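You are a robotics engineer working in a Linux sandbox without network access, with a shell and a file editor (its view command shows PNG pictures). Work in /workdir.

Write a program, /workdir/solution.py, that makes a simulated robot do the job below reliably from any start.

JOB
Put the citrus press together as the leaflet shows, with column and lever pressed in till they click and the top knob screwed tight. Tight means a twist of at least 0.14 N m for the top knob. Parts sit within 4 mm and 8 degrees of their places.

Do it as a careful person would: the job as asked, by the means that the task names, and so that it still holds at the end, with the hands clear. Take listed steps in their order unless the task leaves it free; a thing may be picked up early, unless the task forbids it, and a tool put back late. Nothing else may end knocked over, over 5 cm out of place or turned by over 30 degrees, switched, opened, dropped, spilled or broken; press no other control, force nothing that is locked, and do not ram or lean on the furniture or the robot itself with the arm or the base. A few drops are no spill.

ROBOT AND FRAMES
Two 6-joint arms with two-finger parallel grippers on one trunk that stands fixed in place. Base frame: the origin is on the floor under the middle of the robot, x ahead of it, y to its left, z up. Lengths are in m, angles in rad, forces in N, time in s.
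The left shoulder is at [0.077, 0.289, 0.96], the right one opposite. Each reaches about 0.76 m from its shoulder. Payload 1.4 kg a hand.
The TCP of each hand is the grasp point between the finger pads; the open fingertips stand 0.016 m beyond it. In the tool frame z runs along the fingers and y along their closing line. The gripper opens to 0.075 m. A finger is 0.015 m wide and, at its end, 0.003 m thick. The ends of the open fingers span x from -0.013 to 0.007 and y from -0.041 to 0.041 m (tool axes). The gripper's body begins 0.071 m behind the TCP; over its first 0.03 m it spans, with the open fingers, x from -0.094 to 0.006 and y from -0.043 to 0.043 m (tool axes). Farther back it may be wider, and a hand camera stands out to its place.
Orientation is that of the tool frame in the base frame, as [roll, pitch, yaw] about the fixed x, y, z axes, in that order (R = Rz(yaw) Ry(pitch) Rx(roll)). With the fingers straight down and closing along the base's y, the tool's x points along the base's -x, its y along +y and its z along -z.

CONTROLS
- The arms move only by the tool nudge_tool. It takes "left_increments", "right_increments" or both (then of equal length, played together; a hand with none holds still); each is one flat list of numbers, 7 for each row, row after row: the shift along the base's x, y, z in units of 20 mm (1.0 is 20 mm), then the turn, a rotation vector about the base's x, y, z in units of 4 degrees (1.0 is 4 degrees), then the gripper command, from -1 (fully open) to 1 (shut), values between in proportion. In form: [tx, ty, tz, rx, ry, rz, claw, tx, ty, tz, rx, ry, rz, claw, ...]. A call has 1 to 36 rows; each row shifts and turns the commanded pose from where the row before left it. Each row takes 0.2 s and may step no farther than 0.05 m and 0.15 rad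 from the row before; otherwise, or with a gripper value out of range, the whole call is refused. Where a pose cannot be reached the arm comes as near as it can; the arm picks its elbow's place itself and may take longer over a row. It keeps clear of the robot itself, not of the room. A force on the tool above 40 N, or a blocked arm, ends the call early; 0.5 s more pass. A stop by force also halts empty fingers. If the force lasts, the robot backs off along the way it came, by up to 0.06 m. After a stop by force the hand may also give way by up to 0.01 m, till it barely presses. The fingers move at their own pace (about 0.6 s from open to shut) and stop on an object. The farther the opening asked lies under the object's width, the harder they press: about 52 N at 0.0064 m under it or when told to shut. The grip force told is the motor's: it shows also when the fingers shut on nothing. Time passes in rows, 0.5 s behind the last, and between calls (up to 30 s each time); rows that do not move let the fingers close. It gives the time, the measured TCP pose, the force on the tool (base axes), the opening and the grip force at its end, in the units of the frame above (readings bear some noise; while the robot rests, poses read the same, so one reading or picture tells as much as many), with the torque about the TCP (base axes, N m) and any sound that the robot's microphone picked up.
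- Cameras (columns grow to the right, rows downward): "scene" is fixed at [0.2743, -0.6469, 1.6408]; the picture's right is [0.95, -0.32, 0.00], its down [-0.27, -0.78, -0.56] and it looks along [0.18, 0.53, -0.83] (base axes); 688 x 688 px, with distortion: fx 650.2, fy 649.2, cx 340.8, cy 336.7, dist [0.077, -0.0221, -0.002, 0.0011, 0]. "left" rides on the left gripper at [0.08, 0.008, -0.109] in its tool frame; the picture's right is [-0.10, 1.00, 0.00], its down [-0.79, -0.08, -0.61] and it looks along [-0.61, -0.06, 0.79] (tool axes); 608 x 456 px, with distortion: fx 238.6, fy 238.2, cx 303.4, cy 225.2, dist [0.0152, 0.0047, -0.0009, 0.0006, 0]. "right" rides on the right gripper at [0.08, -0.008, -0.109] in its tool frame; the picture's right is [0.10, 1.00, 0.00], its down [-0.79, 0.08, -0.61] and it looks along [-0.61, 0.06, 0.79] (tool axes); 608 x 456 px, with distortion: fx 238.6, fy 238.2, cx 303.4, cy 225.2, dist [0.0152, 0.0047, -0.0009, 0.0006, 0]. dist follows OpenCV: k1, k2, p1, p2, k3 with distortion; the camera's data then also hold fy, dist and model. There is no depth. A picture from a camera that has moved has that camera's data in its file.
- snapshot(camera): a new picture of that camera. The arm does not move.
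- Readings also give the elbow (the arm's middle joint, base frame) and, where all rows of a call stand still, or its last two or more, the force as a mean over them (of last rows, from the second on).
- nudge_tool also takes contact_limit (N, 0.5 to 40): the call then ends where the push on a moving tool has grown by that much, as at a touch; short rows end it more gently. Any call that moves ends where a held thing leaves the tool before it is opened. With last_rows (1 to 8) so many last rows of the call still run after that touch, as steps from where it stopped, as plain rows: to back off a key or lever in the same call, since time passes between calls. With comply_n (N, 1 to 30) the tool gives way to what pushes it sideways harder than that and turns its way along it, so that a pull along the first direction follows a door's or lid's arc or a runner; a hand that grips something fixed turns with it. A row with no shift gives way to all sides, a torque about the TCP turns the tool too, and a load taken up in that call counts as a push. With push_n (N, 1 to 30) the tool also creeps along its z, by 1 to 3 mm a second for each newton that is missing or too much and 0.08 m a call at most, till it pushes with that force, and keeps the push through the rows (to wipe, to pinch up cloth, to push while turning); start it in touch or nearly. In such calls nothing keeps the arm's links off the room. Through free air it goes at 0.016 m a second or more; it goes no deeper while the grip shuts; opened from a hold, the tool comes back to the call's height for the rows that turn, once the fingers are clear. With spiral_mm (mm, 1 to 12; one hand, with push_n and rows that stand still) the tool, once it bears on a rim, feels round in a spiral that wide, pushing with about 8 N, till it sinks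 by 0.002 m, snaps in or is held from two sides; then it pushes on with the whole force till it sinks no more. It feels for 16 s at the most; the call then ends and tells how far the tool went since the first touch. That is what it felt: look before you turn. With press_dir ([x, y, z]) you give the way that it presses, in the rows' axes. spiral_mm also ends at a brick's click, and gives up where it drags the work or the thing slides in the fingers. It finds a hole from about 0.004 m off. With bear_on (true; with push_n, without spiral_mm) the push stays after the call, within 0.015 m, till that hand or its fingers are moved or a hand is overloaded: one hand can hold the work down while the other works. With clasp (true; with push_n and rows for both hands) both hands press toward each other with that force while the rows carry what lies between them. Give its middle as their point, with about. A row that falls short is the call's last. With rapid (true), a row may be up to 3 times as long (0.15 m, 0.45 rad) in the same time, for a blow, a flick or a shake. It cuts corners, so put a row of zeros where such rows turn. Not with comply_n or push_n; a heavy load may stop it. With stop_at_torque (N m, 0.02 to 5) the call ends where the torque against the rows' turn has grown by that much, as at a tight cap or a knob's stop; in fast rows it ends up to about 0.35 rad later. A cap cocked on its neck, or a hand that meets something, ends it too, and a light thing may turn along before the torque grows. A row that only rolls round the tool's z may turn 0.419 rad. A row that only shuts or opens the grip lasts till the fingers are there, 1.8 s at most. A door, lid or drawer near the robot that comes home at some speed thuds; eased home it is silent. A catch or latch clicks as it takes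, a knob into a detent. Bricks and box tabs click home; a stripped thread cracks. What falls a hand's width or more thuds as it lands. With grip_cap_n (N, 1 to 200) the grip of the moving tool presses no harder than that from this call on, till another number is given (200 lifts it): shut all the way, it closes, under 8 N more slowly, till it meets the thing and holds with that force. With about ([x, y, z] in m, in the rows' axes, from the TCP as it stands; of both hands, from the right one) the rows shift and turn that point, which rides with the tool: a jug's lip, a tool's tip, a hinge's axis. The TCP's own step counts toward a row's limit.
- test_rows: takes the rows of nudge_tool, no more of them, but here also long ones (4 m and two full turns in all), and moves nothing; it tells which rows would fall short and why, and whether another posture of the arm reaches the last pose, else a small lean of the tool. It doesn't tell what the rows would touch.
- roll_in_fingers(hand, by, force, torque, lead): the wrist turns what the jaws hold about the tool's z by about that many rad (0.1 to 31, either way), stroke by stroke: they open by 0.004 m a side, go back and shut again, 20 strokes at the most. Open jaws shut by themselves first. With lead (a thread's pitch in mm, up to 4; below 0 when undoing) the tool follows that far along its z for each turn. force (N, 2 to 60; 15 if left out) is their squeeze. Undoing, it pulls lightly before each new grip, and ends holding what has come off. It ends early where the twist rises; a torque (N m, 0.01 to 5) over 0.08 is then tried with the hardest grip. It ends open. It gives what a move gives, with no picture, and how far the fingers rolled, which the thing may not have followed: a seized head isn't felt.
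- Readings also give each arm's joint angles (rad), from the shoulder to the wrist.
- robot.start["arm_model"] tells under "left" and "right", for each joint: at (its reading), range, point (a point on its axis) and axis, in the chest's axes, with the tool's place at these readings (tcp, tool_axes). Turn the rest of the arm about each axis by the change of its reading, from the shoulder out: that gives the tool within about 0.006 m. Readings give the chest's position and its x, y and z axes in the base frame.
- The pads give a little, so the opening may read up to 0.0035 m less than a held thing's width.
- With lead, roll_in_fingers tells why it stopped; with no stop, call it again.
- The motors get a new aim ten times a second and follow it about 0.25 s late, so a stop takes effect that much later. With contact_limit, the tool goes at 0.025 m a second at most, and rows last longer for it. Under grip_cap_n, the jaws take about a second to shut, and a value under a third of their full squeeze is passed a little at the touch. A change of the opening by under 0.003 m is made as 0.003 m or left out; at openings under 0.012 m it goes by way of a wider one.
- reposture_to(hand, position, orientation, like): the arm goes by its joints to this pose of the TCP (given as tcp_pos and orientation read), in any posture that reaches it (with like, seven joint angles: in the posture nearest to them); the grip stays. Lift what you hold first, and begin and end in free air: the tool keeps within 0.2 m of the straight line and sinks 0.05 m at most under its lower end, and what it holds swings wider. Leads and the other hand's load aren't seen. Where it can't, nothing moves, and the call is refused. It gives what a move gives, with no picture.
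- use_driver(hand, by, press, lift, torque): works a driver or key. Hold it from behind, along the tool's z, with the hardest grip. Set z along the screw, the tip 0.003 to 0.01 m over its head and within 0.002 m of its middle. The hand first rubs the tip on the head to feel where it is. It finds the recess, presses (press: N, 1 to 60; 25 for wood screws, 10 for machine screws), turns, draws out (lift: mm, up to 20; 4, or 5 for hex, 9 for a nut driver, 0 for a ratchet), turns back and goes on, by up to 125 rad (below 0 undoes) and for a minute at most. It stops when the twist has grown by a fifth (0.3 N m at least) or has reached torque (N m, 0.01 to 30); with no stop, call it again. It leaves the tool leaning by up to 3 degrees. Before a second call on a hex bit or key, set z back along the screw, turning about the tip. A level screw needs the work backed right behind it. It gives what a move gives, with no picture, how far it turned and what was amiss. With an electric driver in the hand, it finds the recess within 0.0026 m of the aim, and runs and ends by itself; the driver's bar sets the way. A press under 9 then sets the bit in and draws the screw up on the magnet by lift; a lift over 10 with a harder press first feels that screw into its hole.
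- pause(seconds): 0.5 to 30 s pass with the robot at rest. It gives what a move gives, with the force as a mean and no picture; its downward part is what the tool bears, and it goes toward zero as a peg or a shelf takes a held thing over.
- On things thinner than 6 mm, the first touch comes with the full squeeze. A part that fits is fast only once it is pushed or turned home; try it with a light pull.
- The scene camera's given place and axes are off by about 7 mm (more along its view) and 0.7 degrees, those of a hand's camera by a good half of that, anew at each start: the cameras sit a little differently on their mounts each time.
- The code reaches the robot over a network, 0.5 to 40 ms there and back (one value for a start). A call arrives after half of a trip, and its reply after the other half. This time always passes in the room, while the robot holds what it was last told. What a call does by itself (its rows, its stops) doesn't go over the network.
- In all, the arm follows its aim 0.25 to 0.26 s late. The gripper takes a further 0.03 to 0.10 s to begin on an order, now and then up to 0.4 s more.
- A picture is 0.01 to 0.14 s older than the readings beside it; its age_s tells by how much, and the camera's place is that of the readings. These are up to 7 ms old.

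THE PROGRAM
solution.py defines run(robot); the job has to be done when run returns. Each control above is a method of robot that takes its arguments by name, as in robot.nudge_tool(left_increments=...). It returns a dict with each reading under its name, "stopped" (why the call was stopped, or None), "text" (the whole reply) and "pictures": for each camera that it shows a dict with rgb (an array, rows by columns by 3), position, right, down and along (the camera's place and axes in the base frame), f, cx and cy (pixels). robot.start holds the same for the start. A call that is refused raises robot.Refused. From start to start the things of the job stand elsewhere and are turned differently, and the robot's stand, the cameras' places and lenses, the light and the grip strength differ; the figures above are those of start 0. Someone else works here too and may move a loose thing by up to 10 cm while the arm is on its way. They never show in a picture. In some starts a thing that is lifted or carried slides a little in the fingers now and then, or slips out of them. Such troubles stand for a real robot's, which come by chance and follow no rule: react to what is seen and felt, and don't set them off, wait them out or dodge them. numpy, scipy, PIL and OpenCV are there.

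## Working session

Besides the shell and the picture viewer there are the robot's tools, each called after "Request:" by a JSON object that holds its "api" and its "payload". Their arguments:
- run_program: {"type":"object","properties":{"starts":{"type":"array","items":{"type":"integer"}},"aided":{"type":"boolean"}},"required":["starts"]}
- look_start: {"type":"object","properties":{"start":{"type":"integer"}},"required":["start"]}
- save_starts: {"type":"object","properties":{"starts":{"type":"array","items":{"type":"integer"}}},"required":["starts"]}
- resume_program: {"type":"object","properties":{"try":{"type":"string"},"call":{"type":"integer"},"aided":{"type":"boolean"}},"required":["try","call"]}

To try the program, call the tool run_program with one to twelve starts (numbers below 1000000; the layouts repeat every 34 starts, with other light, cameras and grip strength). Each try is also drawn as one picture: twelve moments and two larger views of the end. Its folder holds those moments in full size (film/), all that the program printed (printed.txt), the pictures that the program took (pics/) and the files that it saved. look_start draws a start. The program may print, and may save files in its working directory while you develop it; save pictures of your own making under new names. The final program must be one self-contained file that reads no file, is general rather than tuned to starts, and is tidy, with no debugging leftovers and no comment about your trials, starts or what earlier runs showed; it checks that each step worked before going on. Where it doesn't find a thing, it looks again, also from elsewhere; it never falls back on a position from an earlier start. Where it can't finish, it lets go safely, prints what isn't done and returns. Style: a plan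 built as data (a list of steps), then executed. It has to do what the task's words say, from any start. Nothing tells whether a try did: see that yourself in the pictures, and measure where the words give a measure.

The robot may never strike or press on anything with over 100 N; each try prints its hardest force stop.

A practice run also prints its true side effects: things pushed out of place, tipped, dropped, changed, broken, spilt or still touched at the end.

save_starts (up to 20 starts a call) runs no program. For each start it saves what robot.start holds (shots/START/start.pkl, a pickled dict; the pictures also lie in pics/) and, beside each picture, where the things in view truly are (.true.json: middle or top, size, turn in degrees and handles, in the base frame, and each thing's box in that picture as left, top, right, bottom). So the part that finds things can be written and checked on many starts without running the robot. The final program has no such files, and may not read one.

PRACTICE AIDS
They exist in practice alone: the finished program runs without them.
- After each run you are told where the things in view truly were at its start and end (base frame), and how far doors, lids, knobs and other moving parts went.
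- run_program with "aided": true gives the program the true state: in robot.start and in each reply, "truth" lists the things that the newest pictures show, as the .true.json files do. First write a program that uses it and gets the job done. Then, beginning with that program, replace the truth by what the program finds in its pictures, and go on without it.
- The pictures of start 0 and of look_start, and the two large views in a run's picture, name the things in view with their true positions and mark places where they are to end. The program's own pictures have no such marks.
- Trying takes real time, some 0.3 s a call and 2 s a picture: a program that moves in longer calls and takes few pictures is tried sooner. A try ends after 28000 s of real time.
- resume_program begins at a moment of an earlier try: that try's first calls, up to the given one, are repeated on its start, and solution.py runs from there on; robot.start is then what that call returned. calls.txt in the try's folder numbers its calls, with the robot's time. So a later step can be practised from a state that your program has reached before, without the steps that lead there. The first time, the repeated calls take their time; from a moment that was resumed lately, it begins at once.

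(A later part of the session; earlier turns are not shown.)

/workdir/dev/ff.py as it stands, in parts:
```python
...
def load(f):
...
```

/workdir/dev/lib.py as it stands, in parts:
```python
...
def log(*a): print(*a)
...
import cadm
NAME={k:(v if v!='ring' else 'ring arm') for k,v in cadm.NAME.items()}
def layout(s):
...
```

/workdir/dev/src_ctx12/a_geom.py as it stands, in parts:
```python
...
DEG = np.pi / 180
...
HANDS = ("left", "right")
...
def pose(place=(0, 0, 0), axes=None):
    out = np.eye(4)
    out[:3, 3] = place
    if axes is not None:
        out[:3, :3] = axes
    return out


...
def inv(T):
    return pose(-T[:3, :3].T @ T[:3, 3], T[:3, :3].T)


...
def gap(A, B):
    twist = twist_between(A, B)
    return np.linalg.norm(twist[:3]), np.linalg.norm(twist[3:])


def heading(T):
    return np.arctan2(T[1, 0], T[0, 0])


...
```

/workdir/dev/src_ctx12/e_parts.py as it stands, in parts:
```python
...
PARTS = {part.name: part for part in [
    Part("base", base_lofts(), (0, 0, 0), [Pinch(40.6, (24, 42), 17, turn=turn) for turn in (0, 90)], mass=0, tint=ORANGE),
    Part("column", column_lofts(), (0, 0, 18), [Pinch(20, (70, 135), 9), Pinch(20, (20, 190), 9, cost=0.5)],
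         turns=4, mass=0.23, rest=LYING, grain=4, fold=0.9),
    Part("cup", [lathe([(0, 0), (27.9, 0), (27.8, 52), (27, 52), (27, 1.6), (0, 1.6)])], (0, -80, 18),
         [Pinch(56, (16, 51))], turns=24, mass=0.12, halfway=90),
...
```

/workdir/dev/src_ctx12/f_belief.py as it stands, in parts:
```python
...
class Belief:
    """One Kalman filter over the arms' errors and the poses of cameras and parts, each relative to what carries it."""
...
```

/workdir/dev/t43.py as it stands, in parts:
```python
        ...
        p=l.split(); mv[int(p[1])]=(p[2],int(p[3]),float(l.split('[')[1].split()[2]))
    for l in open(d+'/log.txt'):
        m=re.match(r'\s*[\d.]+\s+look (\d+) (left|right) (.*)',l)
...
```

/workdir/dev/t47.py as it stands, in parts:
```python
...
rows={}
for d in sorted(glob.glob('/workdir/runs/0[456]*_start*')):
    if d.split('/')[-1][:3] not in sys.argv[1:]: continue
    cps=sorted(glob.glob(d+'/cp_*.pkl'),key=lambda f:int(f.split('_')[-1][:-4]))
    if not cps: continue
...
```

```bash
cd /workdir/dev; cat > t48.py <<'E'
from lib import *
for d in sorted(glob.glob('/workdir/runs/0[456]*_start*')):
    if d.split('/')[-1][:3] not in sys.argv[1:]: continue
    cps=sorted(glob.glob(d+'/cp_*.pkl'),key=lambda f:int(f.split('_')[-1][:-4])); out={'column':[],'ring arm':[]}
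    for f in cps:
        _,b,_,_,more=pickle.load(open(f,'rb')); B=Belief(); arms=b.pop('arms'); B.__dict__.update(b)
        for h in HANDS: B.arms[h].__dict__.update(arms[h])
        for n in out:
            if B.carrier.get(n) is None: continue
            rel=inv(B.pose('base'))@B.pose(n); T=min(rel@PARTS[n].alike,key=lambda T:gap(T,PARTS[n].seat)[1]); out[n].append('%4.1f'%(heading(T)/DEG))
    txt=open(d+'/log.txt').read(); seg=txt[txt.index('===== column'):txt.index('DONE column')] if 'DONE column' in txt else ''
    import re
    m=re.findall(r'best column (\w+).*place \((-?\d+), (\d+)\)',seg); pressed=seg.count('jab 9.0')
    print(d.split('/')[-1][9:],m[-1:] ,pressed,'col',' '.join(out['column'][:4]),'ring',' '.join(out['ring arm']))
E
python t48.py 048 058 060 061
```

```text
1001 [('left', '1', '55')] 1 col  0.1  0.4  0.7  0.5 ring  0.4  0.3  0.3  0.3  0.3  0.4  0.3  0.4
1002 [('left', '-17', '55')] 1 col  5.2  0.2  0.2  0.2 ring -0.1 -0.1 -0.1 -0.1 -0.1 -0.1 -0.1 -0.1
1003 [] 2 col -0.2 -0.1 -0.0  0.0 ring -0.0  0.1  0.0  0.1  0.1  0.1  0.1  0.1
1004 [('left', '-86', '55')] 1 col  0.8  0.2  0.2  0.1 ring  0.3  0.2  0.3  0.3  0.3  0.3  0.4  0.4
1005 [('left', '-91', '70')] 1 col  0.3 -0.1 -0.5 -0.3 ring -0.1 -0.1 -0.2 -0.2 -0.2 -0.2 -0.2 -0.2
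1006 [('left', '-90', '86')] 1 col  0.6  0.4  0.4  0.4 ring  0.3  0.3  0.4  0.3  0.3  0.3  0.4  0.4
1007 [('left', '-76', '85')] 1 col  0.2 ring 
1008 [('left', '-1', '71')] 2 col  0.1 -0.1 -0.3 -0.4 ring -0.5 -0.6 -0.6 -0.6 -0.6 -0.7 -0.7 -0.7
1009 [('left', '-5', '71')] 1 col -1.9 -0.9  0.7  0.9 ring  0.7  0.7  0.8  0.8  0.8  0.8  0.7  0.7
1010 [('left', '-71', '80')] 1 col  0.8  0.7  0.5  0.5 ring  0.0  0.1  0.2  0.2  0.1  0.1  0.1  0.1
1011 [('left', '-78', '54')] 2 col  0.6  1.1  1.2  1.3 ring  0.9  1.1  1.2  1.3  1.3  1.3  1.4  1.4
1012 [('left', '-95', '71')] 1 col  0.5  0.6  0.8  0.8 ring  0.9  0.9  0.8  0.8  0.9  0.9  0.9  0.9
1013 [('left', '-5', '71')] 1 col  0.9  0.4  0.0 -0.2 ring -0.1 -0.2 -0.2 -0.2 -0.2 -0.2 -0.2 -0.2
1014 [('left', '1', '80')] 1 col  0.3  0.4  0.2  0.3 ring  0.2  0.3  0.2  0.3  0.3
1015 [('left', '-19', '81')] 2 col -0.8 -1.1 -1.1 -1.1 ring -2.5 -2.0 -2.1 -2.0 -1.9 -1.9 -1.9 -1.9
1016 [('left', '-75', '70')] 1 col  2.5  0.4 -0.1 -0.4 ring -1.1 -1.1 -1.1 -1.1 -1.1 -1.1 -1.1 -1.1
1017 [('left', '-9', '80')] 1 col  0.6  0.6  0.7  0.8 ring  0.3  0.4  0.4  0.3  0.4  0.4  0.4  0.3
1018 [('left', '-79', '70')] 1 col -0.4 -0.4 -0.5 -0.4 ring  0.1  0.0  0.1  0.1  0.1  0.0  0.0  0.0
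1019 [('left', '-20', '70')] 2 col  0.6  0.5 -0.3 -0.3 ring  0.0  0.0  0.0  0.0  0.0  0.0  0.0  0.0
1020 [('left', '-79', '80')] 2 col  0.4 -0.4 -0.3 -0.3 ring -0.2 -0.4 -0.5 -0.5 -0.5 -0.5 -0.5 -0.5
1021 [('left', '2', '70')] 1 col -0.7 -0.4 -0.2 -0.3 ring -0.3 -0.2 -0.2 -0.2 -0.2 -0.2 -0.2 -0.2
1022 [('left', '3', '80')] 2 col  0.4  0.3  0.3  0.3 ring  0.2  0.4  0.3  0.2  0.2  0.2  0.2  0.2
1023 [('left', '-78', '53')] 2 col  1.9  0.3 -1.1 -1.2 ring -1.5 -1.3 -1.3 -1.4 -1.4 -1.4 -1.4 -1.4
1024 [('left', '-92', '70')] 1 col -0.6 -0.3 -0.3 -0.3 ring -0.1 -0.3 -0.4 -0.4 -0.4 -0.4 -0.4 -0.4
1025 [('left', '-76', '70')] 2 col -1.2 -1.3 -1.3 -1.2 ring -1.3 -1.3 -1.3 -1.3 -1.3 -1.3 -1.3 -1.3
1026 [('left', '-14', '70')] 1 col  0.1 -1.1 -1.1 -1.2 ring -1.3 -1.6 -1.6 -1.7 -1.7 -1.6 -1.6 -1.6
1027 [('left', '-92', '55')] 1 col -0.0  0.4  0.5  0.3 ring  0.6  0.5  0.5  0.5  0.6  0.6  0.5  0.5
1028 [('left', '6', '70')] 2 col -0.2 -0.5 -0.9 -1.2 ring -1.2 -1.1 -1.2 -1.2 -1.2 -1.2 -1.2 -1.2
1029 [('left', '5', '54')] 1 col -0.6 -0.6 -0.2 -0.2 ring -0.7 -0.4 -0.3 -0.4 -0.4 -0.4 -0.4 -0.4
1030 [('left', '-81', '80')] 1 col  2.3  0.5  0.3 -0.6 ring -1.5 -1.6 -1.6 -1.6 -1.6 -1.6 -1.6 -1.6
1031 [('left', '-86', '80')] 2 col -0.4 -0.8 -0.9 -0.8 ring -1.1 -0.8 -0.8 -0.8 -0.8 -0.9 -0.9 -0.9
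1032 [('left', '-71', '70')] 2 col  0.2  0.4  0.4  0.4 ring  0.8  0.7  0.7  0.7  0.7  0.7  0.7  0.7
```

```bash
cd /workdir && ls && ls dev src && wc -l src/*.py && cat src/k_fitter.py
```

```text
dev
pics
runs
shots
solution.py
src
start0
v
dev:
aid.py
boxcal.py
build.py
cadm.py
cfit.pkl
cfit.py
cfit2.pkl
cp
crops.py
drop.py
dropwhich
e1.py
e10.py
e2.py
e3.py
e4.py
e5.py
e6.py
e7.py
e8.py
e9.py
efit.py
ff.py
fr.py
gfit.pkl
gfit.py
gkey
good_040.py
gr_2.pkl
gr_h1.pkl
gr_h2.pkl
gr_h3.pkl
gr_h4.pkl
gr_h5.pkl
gr_h6.pkl
hook.py
kin.py
leaf.pkl
leaf.py
lg
lib.py
mont.py
only.py
ov
replay.py
rs.py
sfit.py
show.py
sm
snagop
sr.py
src_ctx10
src_ctx11
src_ctx12
src_ctx5
src_ctx9
stats.py
stud.pkl
sv.py
t1.py
t10.py
t11.py
t12.py
t13.py
t14.py
t15.py
t16.py
t17.py
t18.py
t19.py
t2.py
t20.py
t21.py
t22.py
t3.py
t30.py
t31.py
t32.py
t33.py
t34.py
t35.py
t36.py
t37.py
t38.py
t39.py
t4.py
t40.py
t41.py
t42.py
t43.py
t44.py
t45.py
t46.py
t47.py
t48.py
t5.py
t6.py
t7.py
t8.py
t9.py
t9a.txt
t9b.txt
x0.py
x1.py

src:
a_geom.py
b_view.py
c_hand.py
d_arm.py
e_parts.py
f_belief.py
g_room.py
g_ways.py
h_rig.py
i_finder.py
j_hands.py
k_fitter.py
   218 src/a_geom.py
   295 src/b_view.py
    23 src/c_hand.py
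   143 src/d_arm.py
   185 src/e_parts.py
   179 src/f_belief.py
   126 src/g_room.py
   316 src/g_ways.py
   277 src/h_rig.py
   290 src/i_finder.py
   204 src/j_hands.py
   445 src/k_fitter.py
  2701 total


# ---------------------------------------------------------------- mounting

@dataclass
class Handle:
    """Where a standing part is pinched to press it in: a height on it, the point of the tool that goes there, the opening."""
    height: float
    point: tuple
    opening: float


@dataclass
class Step:
    """A part goes onto its host. It meets the host `entry` above its seat, is brought in `rise` above it and comes to rest at
    `rest` before it is pressed in by its handle or screwed down."""
    part: str
    host: str
    entry: float
    rise: float
    rest: float = 0.0
    grip: float = 200
    handle: Handle = None
    screwed: bool = False


class Fitter:
    def __init__(self, rig):
        self.rig, self.belief, self.hands, self.finder = rig, rig.belief, Hands(rig), Finder(rig)
        self.area, self.clicks_before, self.tried, self.left_at = None, 0, [], {}

    def stand_back(self):
        """Put back what is still held, and get both hands clear."""
        rig, hands = self.rig, self.hands
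        with suppress(Snag):
            if hands.holds():
                hands.set_down(hands.origin)
        for hand in HANDS:
            with suppress(Snag):
                if not (hands.holds() and hands.held.hand == hand):
                    hands.free(hand)
                    rig.park(hand)

    def carry_out(self, action, step):
        """Do one entry of the plan, and after a snag take stock and try anew."""
        self.tried, snagged = [], False
        for _ in range(ATTEMPTS):
            try:
                if snagged:
                    self.take_stock(step)
                return action(self, step)
            except Snag as snag:
                print(f"{step.part}: {snag}")
                log('SNAG',snag)
                snagged = True
        raise Snag(f"the {step.part} gives too much trouble")

    def survey(self, _):
        """Find all things, and learn how the arms' readings are off."""
        self.finder.search()
        for hand in HANDS:
            self.finder.calibrate(hand)
        self.area = cv2.convexHull(np.vstack([carry(self.belief.pose(step.part), PARTS[step.part].hull)[:, :2]
                                              for step in (BASE, *STEPS)]).astype(np.float32))[:, 0]

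    def draw_near(self, step):
        """Slide the base a little toward the nearer arm if its socket is at the edge of reach."""
        self.get_bearings(step)
        part, lies = PARTS[step.part], self.belief.pose(step.part)
        hand = nearer_first(lies[:3, 3])[0]
        way, room = (SHOULDER[hand] - lies[:3, 3]) * (1, 1, 0), Room(self.belief, hand, [step.part])
        goal = shift(*DRAWN * unit(way)) @ lies
        if np.linalg.norm(way) > FAR and room.to_things(carry(goal, part.hull)) > 0.008:
            grasps, price, widths = part.grasps
            ends = [Access(room, grasps, widths, T[None], PICK_RISE, PICK_GAP, 0) for T in (lies, goal)]
            for row, cost in zip(*cheapest_grasps(price, ends)):
                self.hands.drag(step.part, Leg(hand, grasps[row], widths[row], UPRIGHT, goal, cost, True))

    def bring_near(self, step):
        """Move a part to a free spot if those that go on before it would cut it off."""
        hands, name = self.hands, step.part
        coming = [(PARTS[before.part], self.seat(before)) for before in STEPS[:STEPS.index(step)]]

        def way_to_spot():
            return self.ways(step, 0, coming).best(direct=False) or self.ways(step, 1, coming).best(direct=False)

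        self.finder.search()
        if name in self.left_at and not hands.held and gap(self.left_at[name], self.belief.pose(name))[0] < 0.015:
            return
        for _ in range(4):
            if not (hands.held or self.ways(step, 0, coming).gets_cut_off()):
                break
            leg = way_to_spot()
            if leg and not hands.held:
                self.tried.append(leg)
                hands.take(name, leg, step.grip)
                leg = way_to_spot()
            if hands.held:
                hands.set_down(leg.goal if leg else hands.origin)
                if leg:
                    break
            elif not self.shove(step, best_shove(self.belief, name, self.area, self.rig.chance)):
                break
        self.left_at[name] = self.belief.pose(name)

    def ways(self, step, daring, coming=()):
        return Ways(self.belief, step.part, self.seat(step), step.rise, self.area, self.hands.held, self.tried, coming, daring)

    def shove(self, step, stroke):
        """Give the part a push, if there is a way to, and see where it ends."""
        log('SHOVE',stroke and stroke[0])
        if stroke:
            self.hands.shove(step.part, *stroke)
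            self.take_stock(step)
        return bool(stroke)

    def fit(self, step):
        """Mount a part and make it fast."""
        self.get_bearings(step)
        if self.hands.held or not self.seated(step):
            self.mount(step)
        if step.handle and not self.clicked():
            self.press_home(step)
        if step.screwed:
            self.screw(step)
        self.belief.hand_over(step.part, step.host)

    def get_bearings(self, step):
        """Find anew whatever is no longer seen where it was."""
        rig, belief, finder = self.rig, self.belief, self.finder
        rig.look("scene")
        if rig.missed["base"] > 1:
            finder.find_base(finder.tour([], ()))
        if not self.hands.held:
            finder.search()
            for name in belief.parts(None):
                if rig.missed[name] > 1 and name != "base" and not (name == step.part and self.seated(step)):
                    spot = carry(belief.pose(name), PARTS[name].mesh.centre)
                    log('doubted',name)
                    belief.forget(name)
                    finder.search(finder.close_ups(spot))

    def take_stock(self, step):
        """After a snag: get the hands free and find out where the part has got to."""
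        rig, hands, belief, name = self.rig, self.hands, self.belief, step.part
        for hand in HANDS:
            rig.anchor(hand)
        if hands.holds():
            return rig.park(other_hand(hands.held.hand))
        last = belief.pose(name) if name in belief.local else None
        if hands.held:
            hands.give_up()
        for hand in HANDS:
            hands.free(hand)
        if step is BASE:
            return
        seat, lost = self.seat(step), last is None
        last = raised(seat, step.entry) if lost else last
        belief.forget(name)
        on_host = np.linalg.norm(last[:2, 3] - seat[:2, 3]) < 0.05
        views = self.finder.close_ups(carry(seat, PARTS[name].mesh.centre) if on_host else
                                      np.r_[carry(last, PARTS[name].mesh.centre)[:2], TABLE_TOP + 0.02])
        heights = np.arange(step.rest, min(last[2, 3] - seat[2, 3], step.entry) + 0.012, 0.012)
        poses = [last] + [raised(seat, height) for height in heights]
        if not (on_host and self.finder.find_among(name, poses, views, 0.6 if lost else 0.72)):
            self.finder.search(views)

    def seat(self, step):
        """The pose that the part is to have, reckoned from its host. On the column its play is used to face it like the base."""
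        host, base = PARTS[step.host], self.belief.pose("base")
        if self.belief.carrier.get(step.host) is None:
            return base @ PARTS[step.part].seat
        frame = min(self.belief.pose(step.host) @ host.alike @ inv(host.seat), key=lambda T: gap(T, base)[1])
        if host.turns > 4:
            frame = pose(self.belief.pose(step.host)[:3, 3], base[:3, :3]) @ inv(host.seat)
        elif step.host == "column":
            frame = frame @ rot_z(0.6 * wrap(heading(base) - heading(frame)))
        return frame @ PARTS[step.part].seat

    def off_seat(self, step):
        seat, lies = self.seat(step), self.belief.pose(step.part)
        return min((twist_between(seat, T) for T in lies @ PARTS[step.part].alike), key=lambda twist: twist[3:] @ twist[3:])

    def seated(self, step):
        off = self.off_seat(step)
        return np.linalg.norm(off[:2]) < 0.0035 and -0.004 < off[2] < step.rest + 0.0035 and np.linalg.norm(off[3:]) < 7 * DEG

    def next_leg(self, step, daring):
        held, ways = self.hands.held, self.ways(step, daring)
        unfit = held and (held.skew or sum(leg is held for leg in self.tried) > 2)
        return (unfit and ways.best(direct=False)) or ways.best()

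    def mount(self, step):
        """Take the part and bring it to its seat: by way of the table if no one grasp will do, and after a shove if none will."""
        hands = self.hands
        for _ in range(10):
            leg = self.next_leg(step, 0)
            stroke = not (leg or hands.held) and best_shove(self.belief, step.part, self.area, self.rig.chance)
            if not (leg or (stroke and self.tried and self.rig.chance.random() < 0.5)):
                leg = self.next_leg(step, 1)
            if not (leg or hands.held):
                if not self.shove(step, stroke):
                    raise Snag(f"no way to get at the {step.part}")
                continue
            self.tried.append(hands.held or leg)
            if not hands.held:
                hands.take(step.part, leg, step.grip)
            elif not (leg and leg.final):
                hands.set_down(leg.goal if leg else hands.origin)
            else:
                try:
                    return self.insert(step, leg)
                except Snag:
                    self.draw_out(step)
                    raise
        raise Snag(f"no grasp brings the {step.part} to its seat")

    def draw_out(self, step):
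        """Lift a part that is still held straight off its host. A column that stood high by its stud's length is end for end."""
        rig, hands = self.rig, self.hands
        if hands.holds():
            off = self.off_seat(step)
            if np.linalg.norm(off[:2]) < 0.015 and off[2] < step.rise - 0.005:
                rig.slide(hands.held.hand, raised(rig.tool(hands.held.hand), step.rise - off[2]), 0.007)
                if step.part == "column" and 0.009 < off[2] < 0.015:
                    hands.rename(END_FOR_END)

    def insert(self, step, leg):
        rig, hands, belief, hand, name = self.rig, self.hands, self.belief, leg.hand, step.part
        turn, helper = inv(self.seat(step)) @ leg.goal, other_hand(hand)

        def at(height):
            return hands.tool_for(raised(self.seat(step) @ turn, height))

        def height():
            return self.off_seat(step)[2]

        def sunk_to(level, pushes, guided=False):
            for force, stir in pushes:
                if rig.opening(hand) > 1.03 * pinched + 0.0005:
                    raise Snag(f"the {name} is being prised out of the fingers")
                if height() < level:
                    break
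                if guided:
                    belief.unsettle(hand, spread_of(1, 0.4))
                    belief.pin(name, step.host, at(height()) @ belief.local[name], spread_of((0.6, 0.6, 50), 2))
                rig.trim(hand, -0.6 * self.off_seat(step) * (1, 1, 0, 0, 0, 0))
                rig.press(hand, at(height() - 0.001), force, stir, 2 + int(stir / 0.00025))
                self.trace(step, level)
            return height() < level

        hands.reach(hand, at(step.rise))
        hands.look_at_held()
        rig.slide(hand, at(step.entry + 0.008))
        self.clicks_before, watched, pinched = rig.clicks, False, rig.opening(hand)
        for attempt in range(4):
            hands.look_at_held([step.host])
            belief.unsettle(hand, spread_of(1.2, 0.5))
            if watched:
                rig.look(helper, [name, step.host])
            watched = hands.watch(helper, carry(self.seat(step), (0, 0, step.entry + 0.005)), hand, watched) or watched
            rig.look(helper if watched else "scene", [name, step.host])
            if rig.missed["base"] > 1:
                raise Snag("the base is not where it was")
            rig.settle(hand, at(step.entry + 0.003), point=belief.local[name][:3, 3])
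            rig.slide(hand, at(step.entry - 0.001), 0.002)
            self.trace(step, step.entry - 0.001)
            if sunk_to(max(step.entry - 0.006, step.rest + 0.002), [(force, stir * (1 + attempt / 2)) for force, stir in FEELING]):
                break
            rig.slide(hand, at(step.entry + 0.008))
        else:
            raise Snag(f"the {name} does not go in")
        for level in np.arange(step.rest, height() - 0.002, 0.025)[::-1]:
            rig.slide(hand, at(level), 0.007)
            self.trace(step, level)
            if not sunk_to(level + 0.008, UNJAMMING, step.host == "column"):
                raise Snag(f"the {name} jams")
        rig.press(hand, at(step.rest), 4)
        self.trace(step, 0)
        if step.screwed:
            self.start_thread(hand, at(step.rest))
        elif step.handle:
            self.bear_down(hand, 21, 0.003)
        hands.let_go()
        hands.withdraw(hand)
        belief.loosen(name, spread_of((2, 2, 3), 1.3))
        if watched:
            rig.look(helper, [name])
        rig.look(hand, [name])
        self.trace(step, 0)
        if not self.seated(step) or rig.missed[name] > 1:
            if not (step.handle and self.clicked()):
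                raise Snag(f"the {name} is not on its seat")
            belief.put(name, self.seat(step) @ turn, spread_of(1.5, 1))

    def trace(self, step, level):
        pass

    def clicked(self):
        return self.rig.clicks > self.clicks_before

    def bear_down(self, hand, most, give):
        """Push down harder and harder till a click is heard, the part slides in the fingers or the arm is strained too far."""
        rig, goal = self.rig, self.rig.tool(hand)
        for force in np.arange(9, min(most, 0.36 / rig.strain(hand, rig.joints(hand))), 3.7):
            if self.clicked() or rig.tool(hand)[2, 3] < goal[2, 3] - give - 0.002:
                break
            rig.jab(hand, goal, force)
            log('jab',force,tw(goal,rig.tool(hand)),self.clicked())

    def press_home(self, step):
        """Pinch a part that stands loose in its socket from above, and press it in."""
        rig, hands, belief, name, handle = self.rig, self.hands, self.belief, step.part, step.handle
        spot, options = carry(belief.pose(name), (0, 0, handle.height)), []
        for hand in HANDS:
            room = rig.room(hand, alone=True)
            for tilt, turn in itertools.product(np.arange(10, 91, 5) * DEG, np.arange(-90, 91, 15) * DEG):
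                axes = aimed(np.arctan2(*(spot - SHOULDER[hand])[1::-1]) + turn, tilt)
                tool = pose(spot - axes @ handle.point, axes)
                q = room.arm.joints(np.array([tool, raised(tool, 0.03)]))
                if leeway(q).min() > 0.2 and room.clearance(q, handle.opening, True).min() > 0.001:
                    options.append((rig.strain(hand, q[0]) * rig.chance.uniform(1, 1.2) + 0.001 * abs(turn), hand, tool))
        if not options:
            raise Snag(f"no way to press the {name} in")
        _, hand, tool = min(options, key=lambda option: option[0])
        grasp = inv(belief.pose(name)) @ tool
        hands.get_ready(hand, handle.opening)
        hands.enter(hand, belief.pose(name) @ grasp, [name])
        rig.settle(hand, belief.pose(name) @ grasp, 0.001, tries=4)
        rig.jaws(hand, 0.0)
        self.bear_down(hand, 48, 0.007)
        rig.jaws(hand, handle.opening)
        hands.withdraw(hand)
        rig.look(hand, [name])
        if not self.clicked():
            raise Snag(f"the {name} does not click")

    def start_thread(self, hand, tool):
        """Turn the held knob onto its thread as far as the arm can."""
        rig, name = self.rig, self.hands.name
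        axis, room = pose(self.belief.pose(name)[:3, 3]), rig.room(hand, [name])
        q = room.arm.joints(np.array([axis @ rot_z(-k * 6 * DEG) @ inv(axis) @ tool for k in range(1, 9)]))
        able = leeway(q) > 0.15
        able[able] = room.clearance(q[able], rig.opening(hand) + PICK_GAP) > 0.008
        if able[0]:
            rig.follow(hand, q[np.cumprod(able) > 0])

    def screw(self, step):
        """Run the knob down with a light grip that slips when it is home, then twist it tight with a firm one."""
        rig, hands, belief, name = self.rig, self.hands, self.belief, step.part
        sweep = widest_sweep(belief, name, self.seat(step))
        if sweep is None:
            raise Snag(f"no way to turn the {name}")
        hand, span, wide = sweep.hand, sweep.first - sweep.last, jaw_gap(sweep.width, PICK_GAP)
        middle = sweep.first - span / 2

        def at(angle):
            return sweep.tool(belief.pose(name)[:3, 3], angle)

        def swing(end):
            start = middle + wrap(heading(rig.tool(hand) @ inv(sweep.grasp)) - middle)
            angles = np.linspace(start, end, 40)
            q = belief.arms[hand].joints(np.array([at(angle) for angle in angles]))
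            way = np.r_[0, np.cumsum(np.nan_to_num(abs(np.diff(q, axis=0)).max(1)))]
            angles = np.interp(way[-1] * eased(1 + int(way[-1] / 0.12)), way, angles)
            return rig.follow(hand, belief.arms[hand].joints(np.array([at(angle) for angle in angles])))

        def regrip(end):
            rig.jaws(hand, wide, 200)
            ended = swing(end)
            if ended:
                raise Snag(ended)

        def height():
            belief.loosen(name, spread_of((0.1, 0.1, 1.5), 0.1))
            rig.look(hand, [name])
            return self.off_seat(step)[2]

        def twisted_tight():
            start = middle + min(span / 2, 25 * DEG)
            swing(start)
            swing(start - 3 * DEG)
            idle = max(rig.twisting(hand), 0.05)
            rig.jaws(hand, 0.0, 40)
            for angle in start - np.arange(4 * DEG, min(span, 42 * DEG), 1.2 * DEG):
                if swing(angle) or rig.twisting(hand) > idle + TIGHT:
                    break
            tight = rig.twisting(hand) > idle + TIGHT
            log('tight',tight,idle,rig.twisting(hand),(start-angle)/DEG)
            regrip(middle)
            return tight

        hands.get_ready(hand, wide)
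        hands.enter(hand, at(middle), [name])
        for _ in range(14):
            rig.settle(hand, at(middle), 0.0015, 0.002, tries=2)
            to_go = height() / PITCH * 2 * np.pi
            log('to go',to_go)
            if to_go < 4 and twisted_tight():
                return hands.withdraw(hand)
            swing(sweep.first)
            strokes = int(np.clip(to_go / span + 1, 1, 9 / span + 1))
            for stroke in range(strokes):
                rig.jaws(hand, 0.0, 12)
                if swing(sweep.last) or stroke == strokes - 1:
                    break
                regrip(sweep.first)
            rig.jaws(hand, wide, 200)
            rig.look(hand, [name])
            regrip(middle)
        raise Snag(f"the {name} does not get tight")


PITCH, TIGHT, DRAWN, ATTEMPTS = 1.25 * MM, 0.28, 0.04, 12
FEELING = [(2, 0), (3, 0), (3, 0.001), (3, 0.0015), (4, 0.002), (4, 0.0035), (6, 0.002)]
UNJAMMING = [(5, 0), (7, 0.002), (10, 0.003)]

BASE = Step("base", "table", 0.0, 0.0)
STEPS = [
    Step("column", "base", 0.027, 0.045, rest=0.001, handle=Handle(0.211, (0.003, 0, 0.012), 0.022)),
    Step("cup", "base", 0.003, 0.03, grip=20),
    Step("spacer", "column", 0.177, 0.2),
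    Step("ring arm", "column", 0.137, 0.16),
    Step("funnel", "ring arm", 0.022, 0.045, grip=30),
    Step("strainer", "funnel", 0.012, 0.04, grip=25),
    Step("spring", "column", 0.11, 0.133, grip=20),
    Step("head", "column", 0.062, 0.085),
    Step("buffer", "column", 0.017, 0.04, grip=20),
    Step("knob", "column", 0.012, 0.025, rest=0.008, screwed=True),
    Step("lever", "head", 0.0206, 0.035, rest=0.001, handle=Handle(0.108, (-0.003, 0, 0.004), 0.04)),
]
PLAN = [(Fitter.survey, BASE), (Fitter.draw_near, BASE),
        *(entry for k, step in enumerate(STEPS, 1)
          for entry in [*((Fitter.bring_near, later) for later in STEPS[k:]), (Fitter.fit, step)])]


def run(robot):
    fitter, left = Fitter(Rig(robot)), list(PLAN)
    try:
        while left:
            fitter.carry_out(*left[0])
            left.pop(0)
    except Snag as snag:
        print(f"Stopped: {snag}. Not done: {', '.join(step.part for action, step in left if action is Fitter.fit)}.")
    fitter.stand_back()
```

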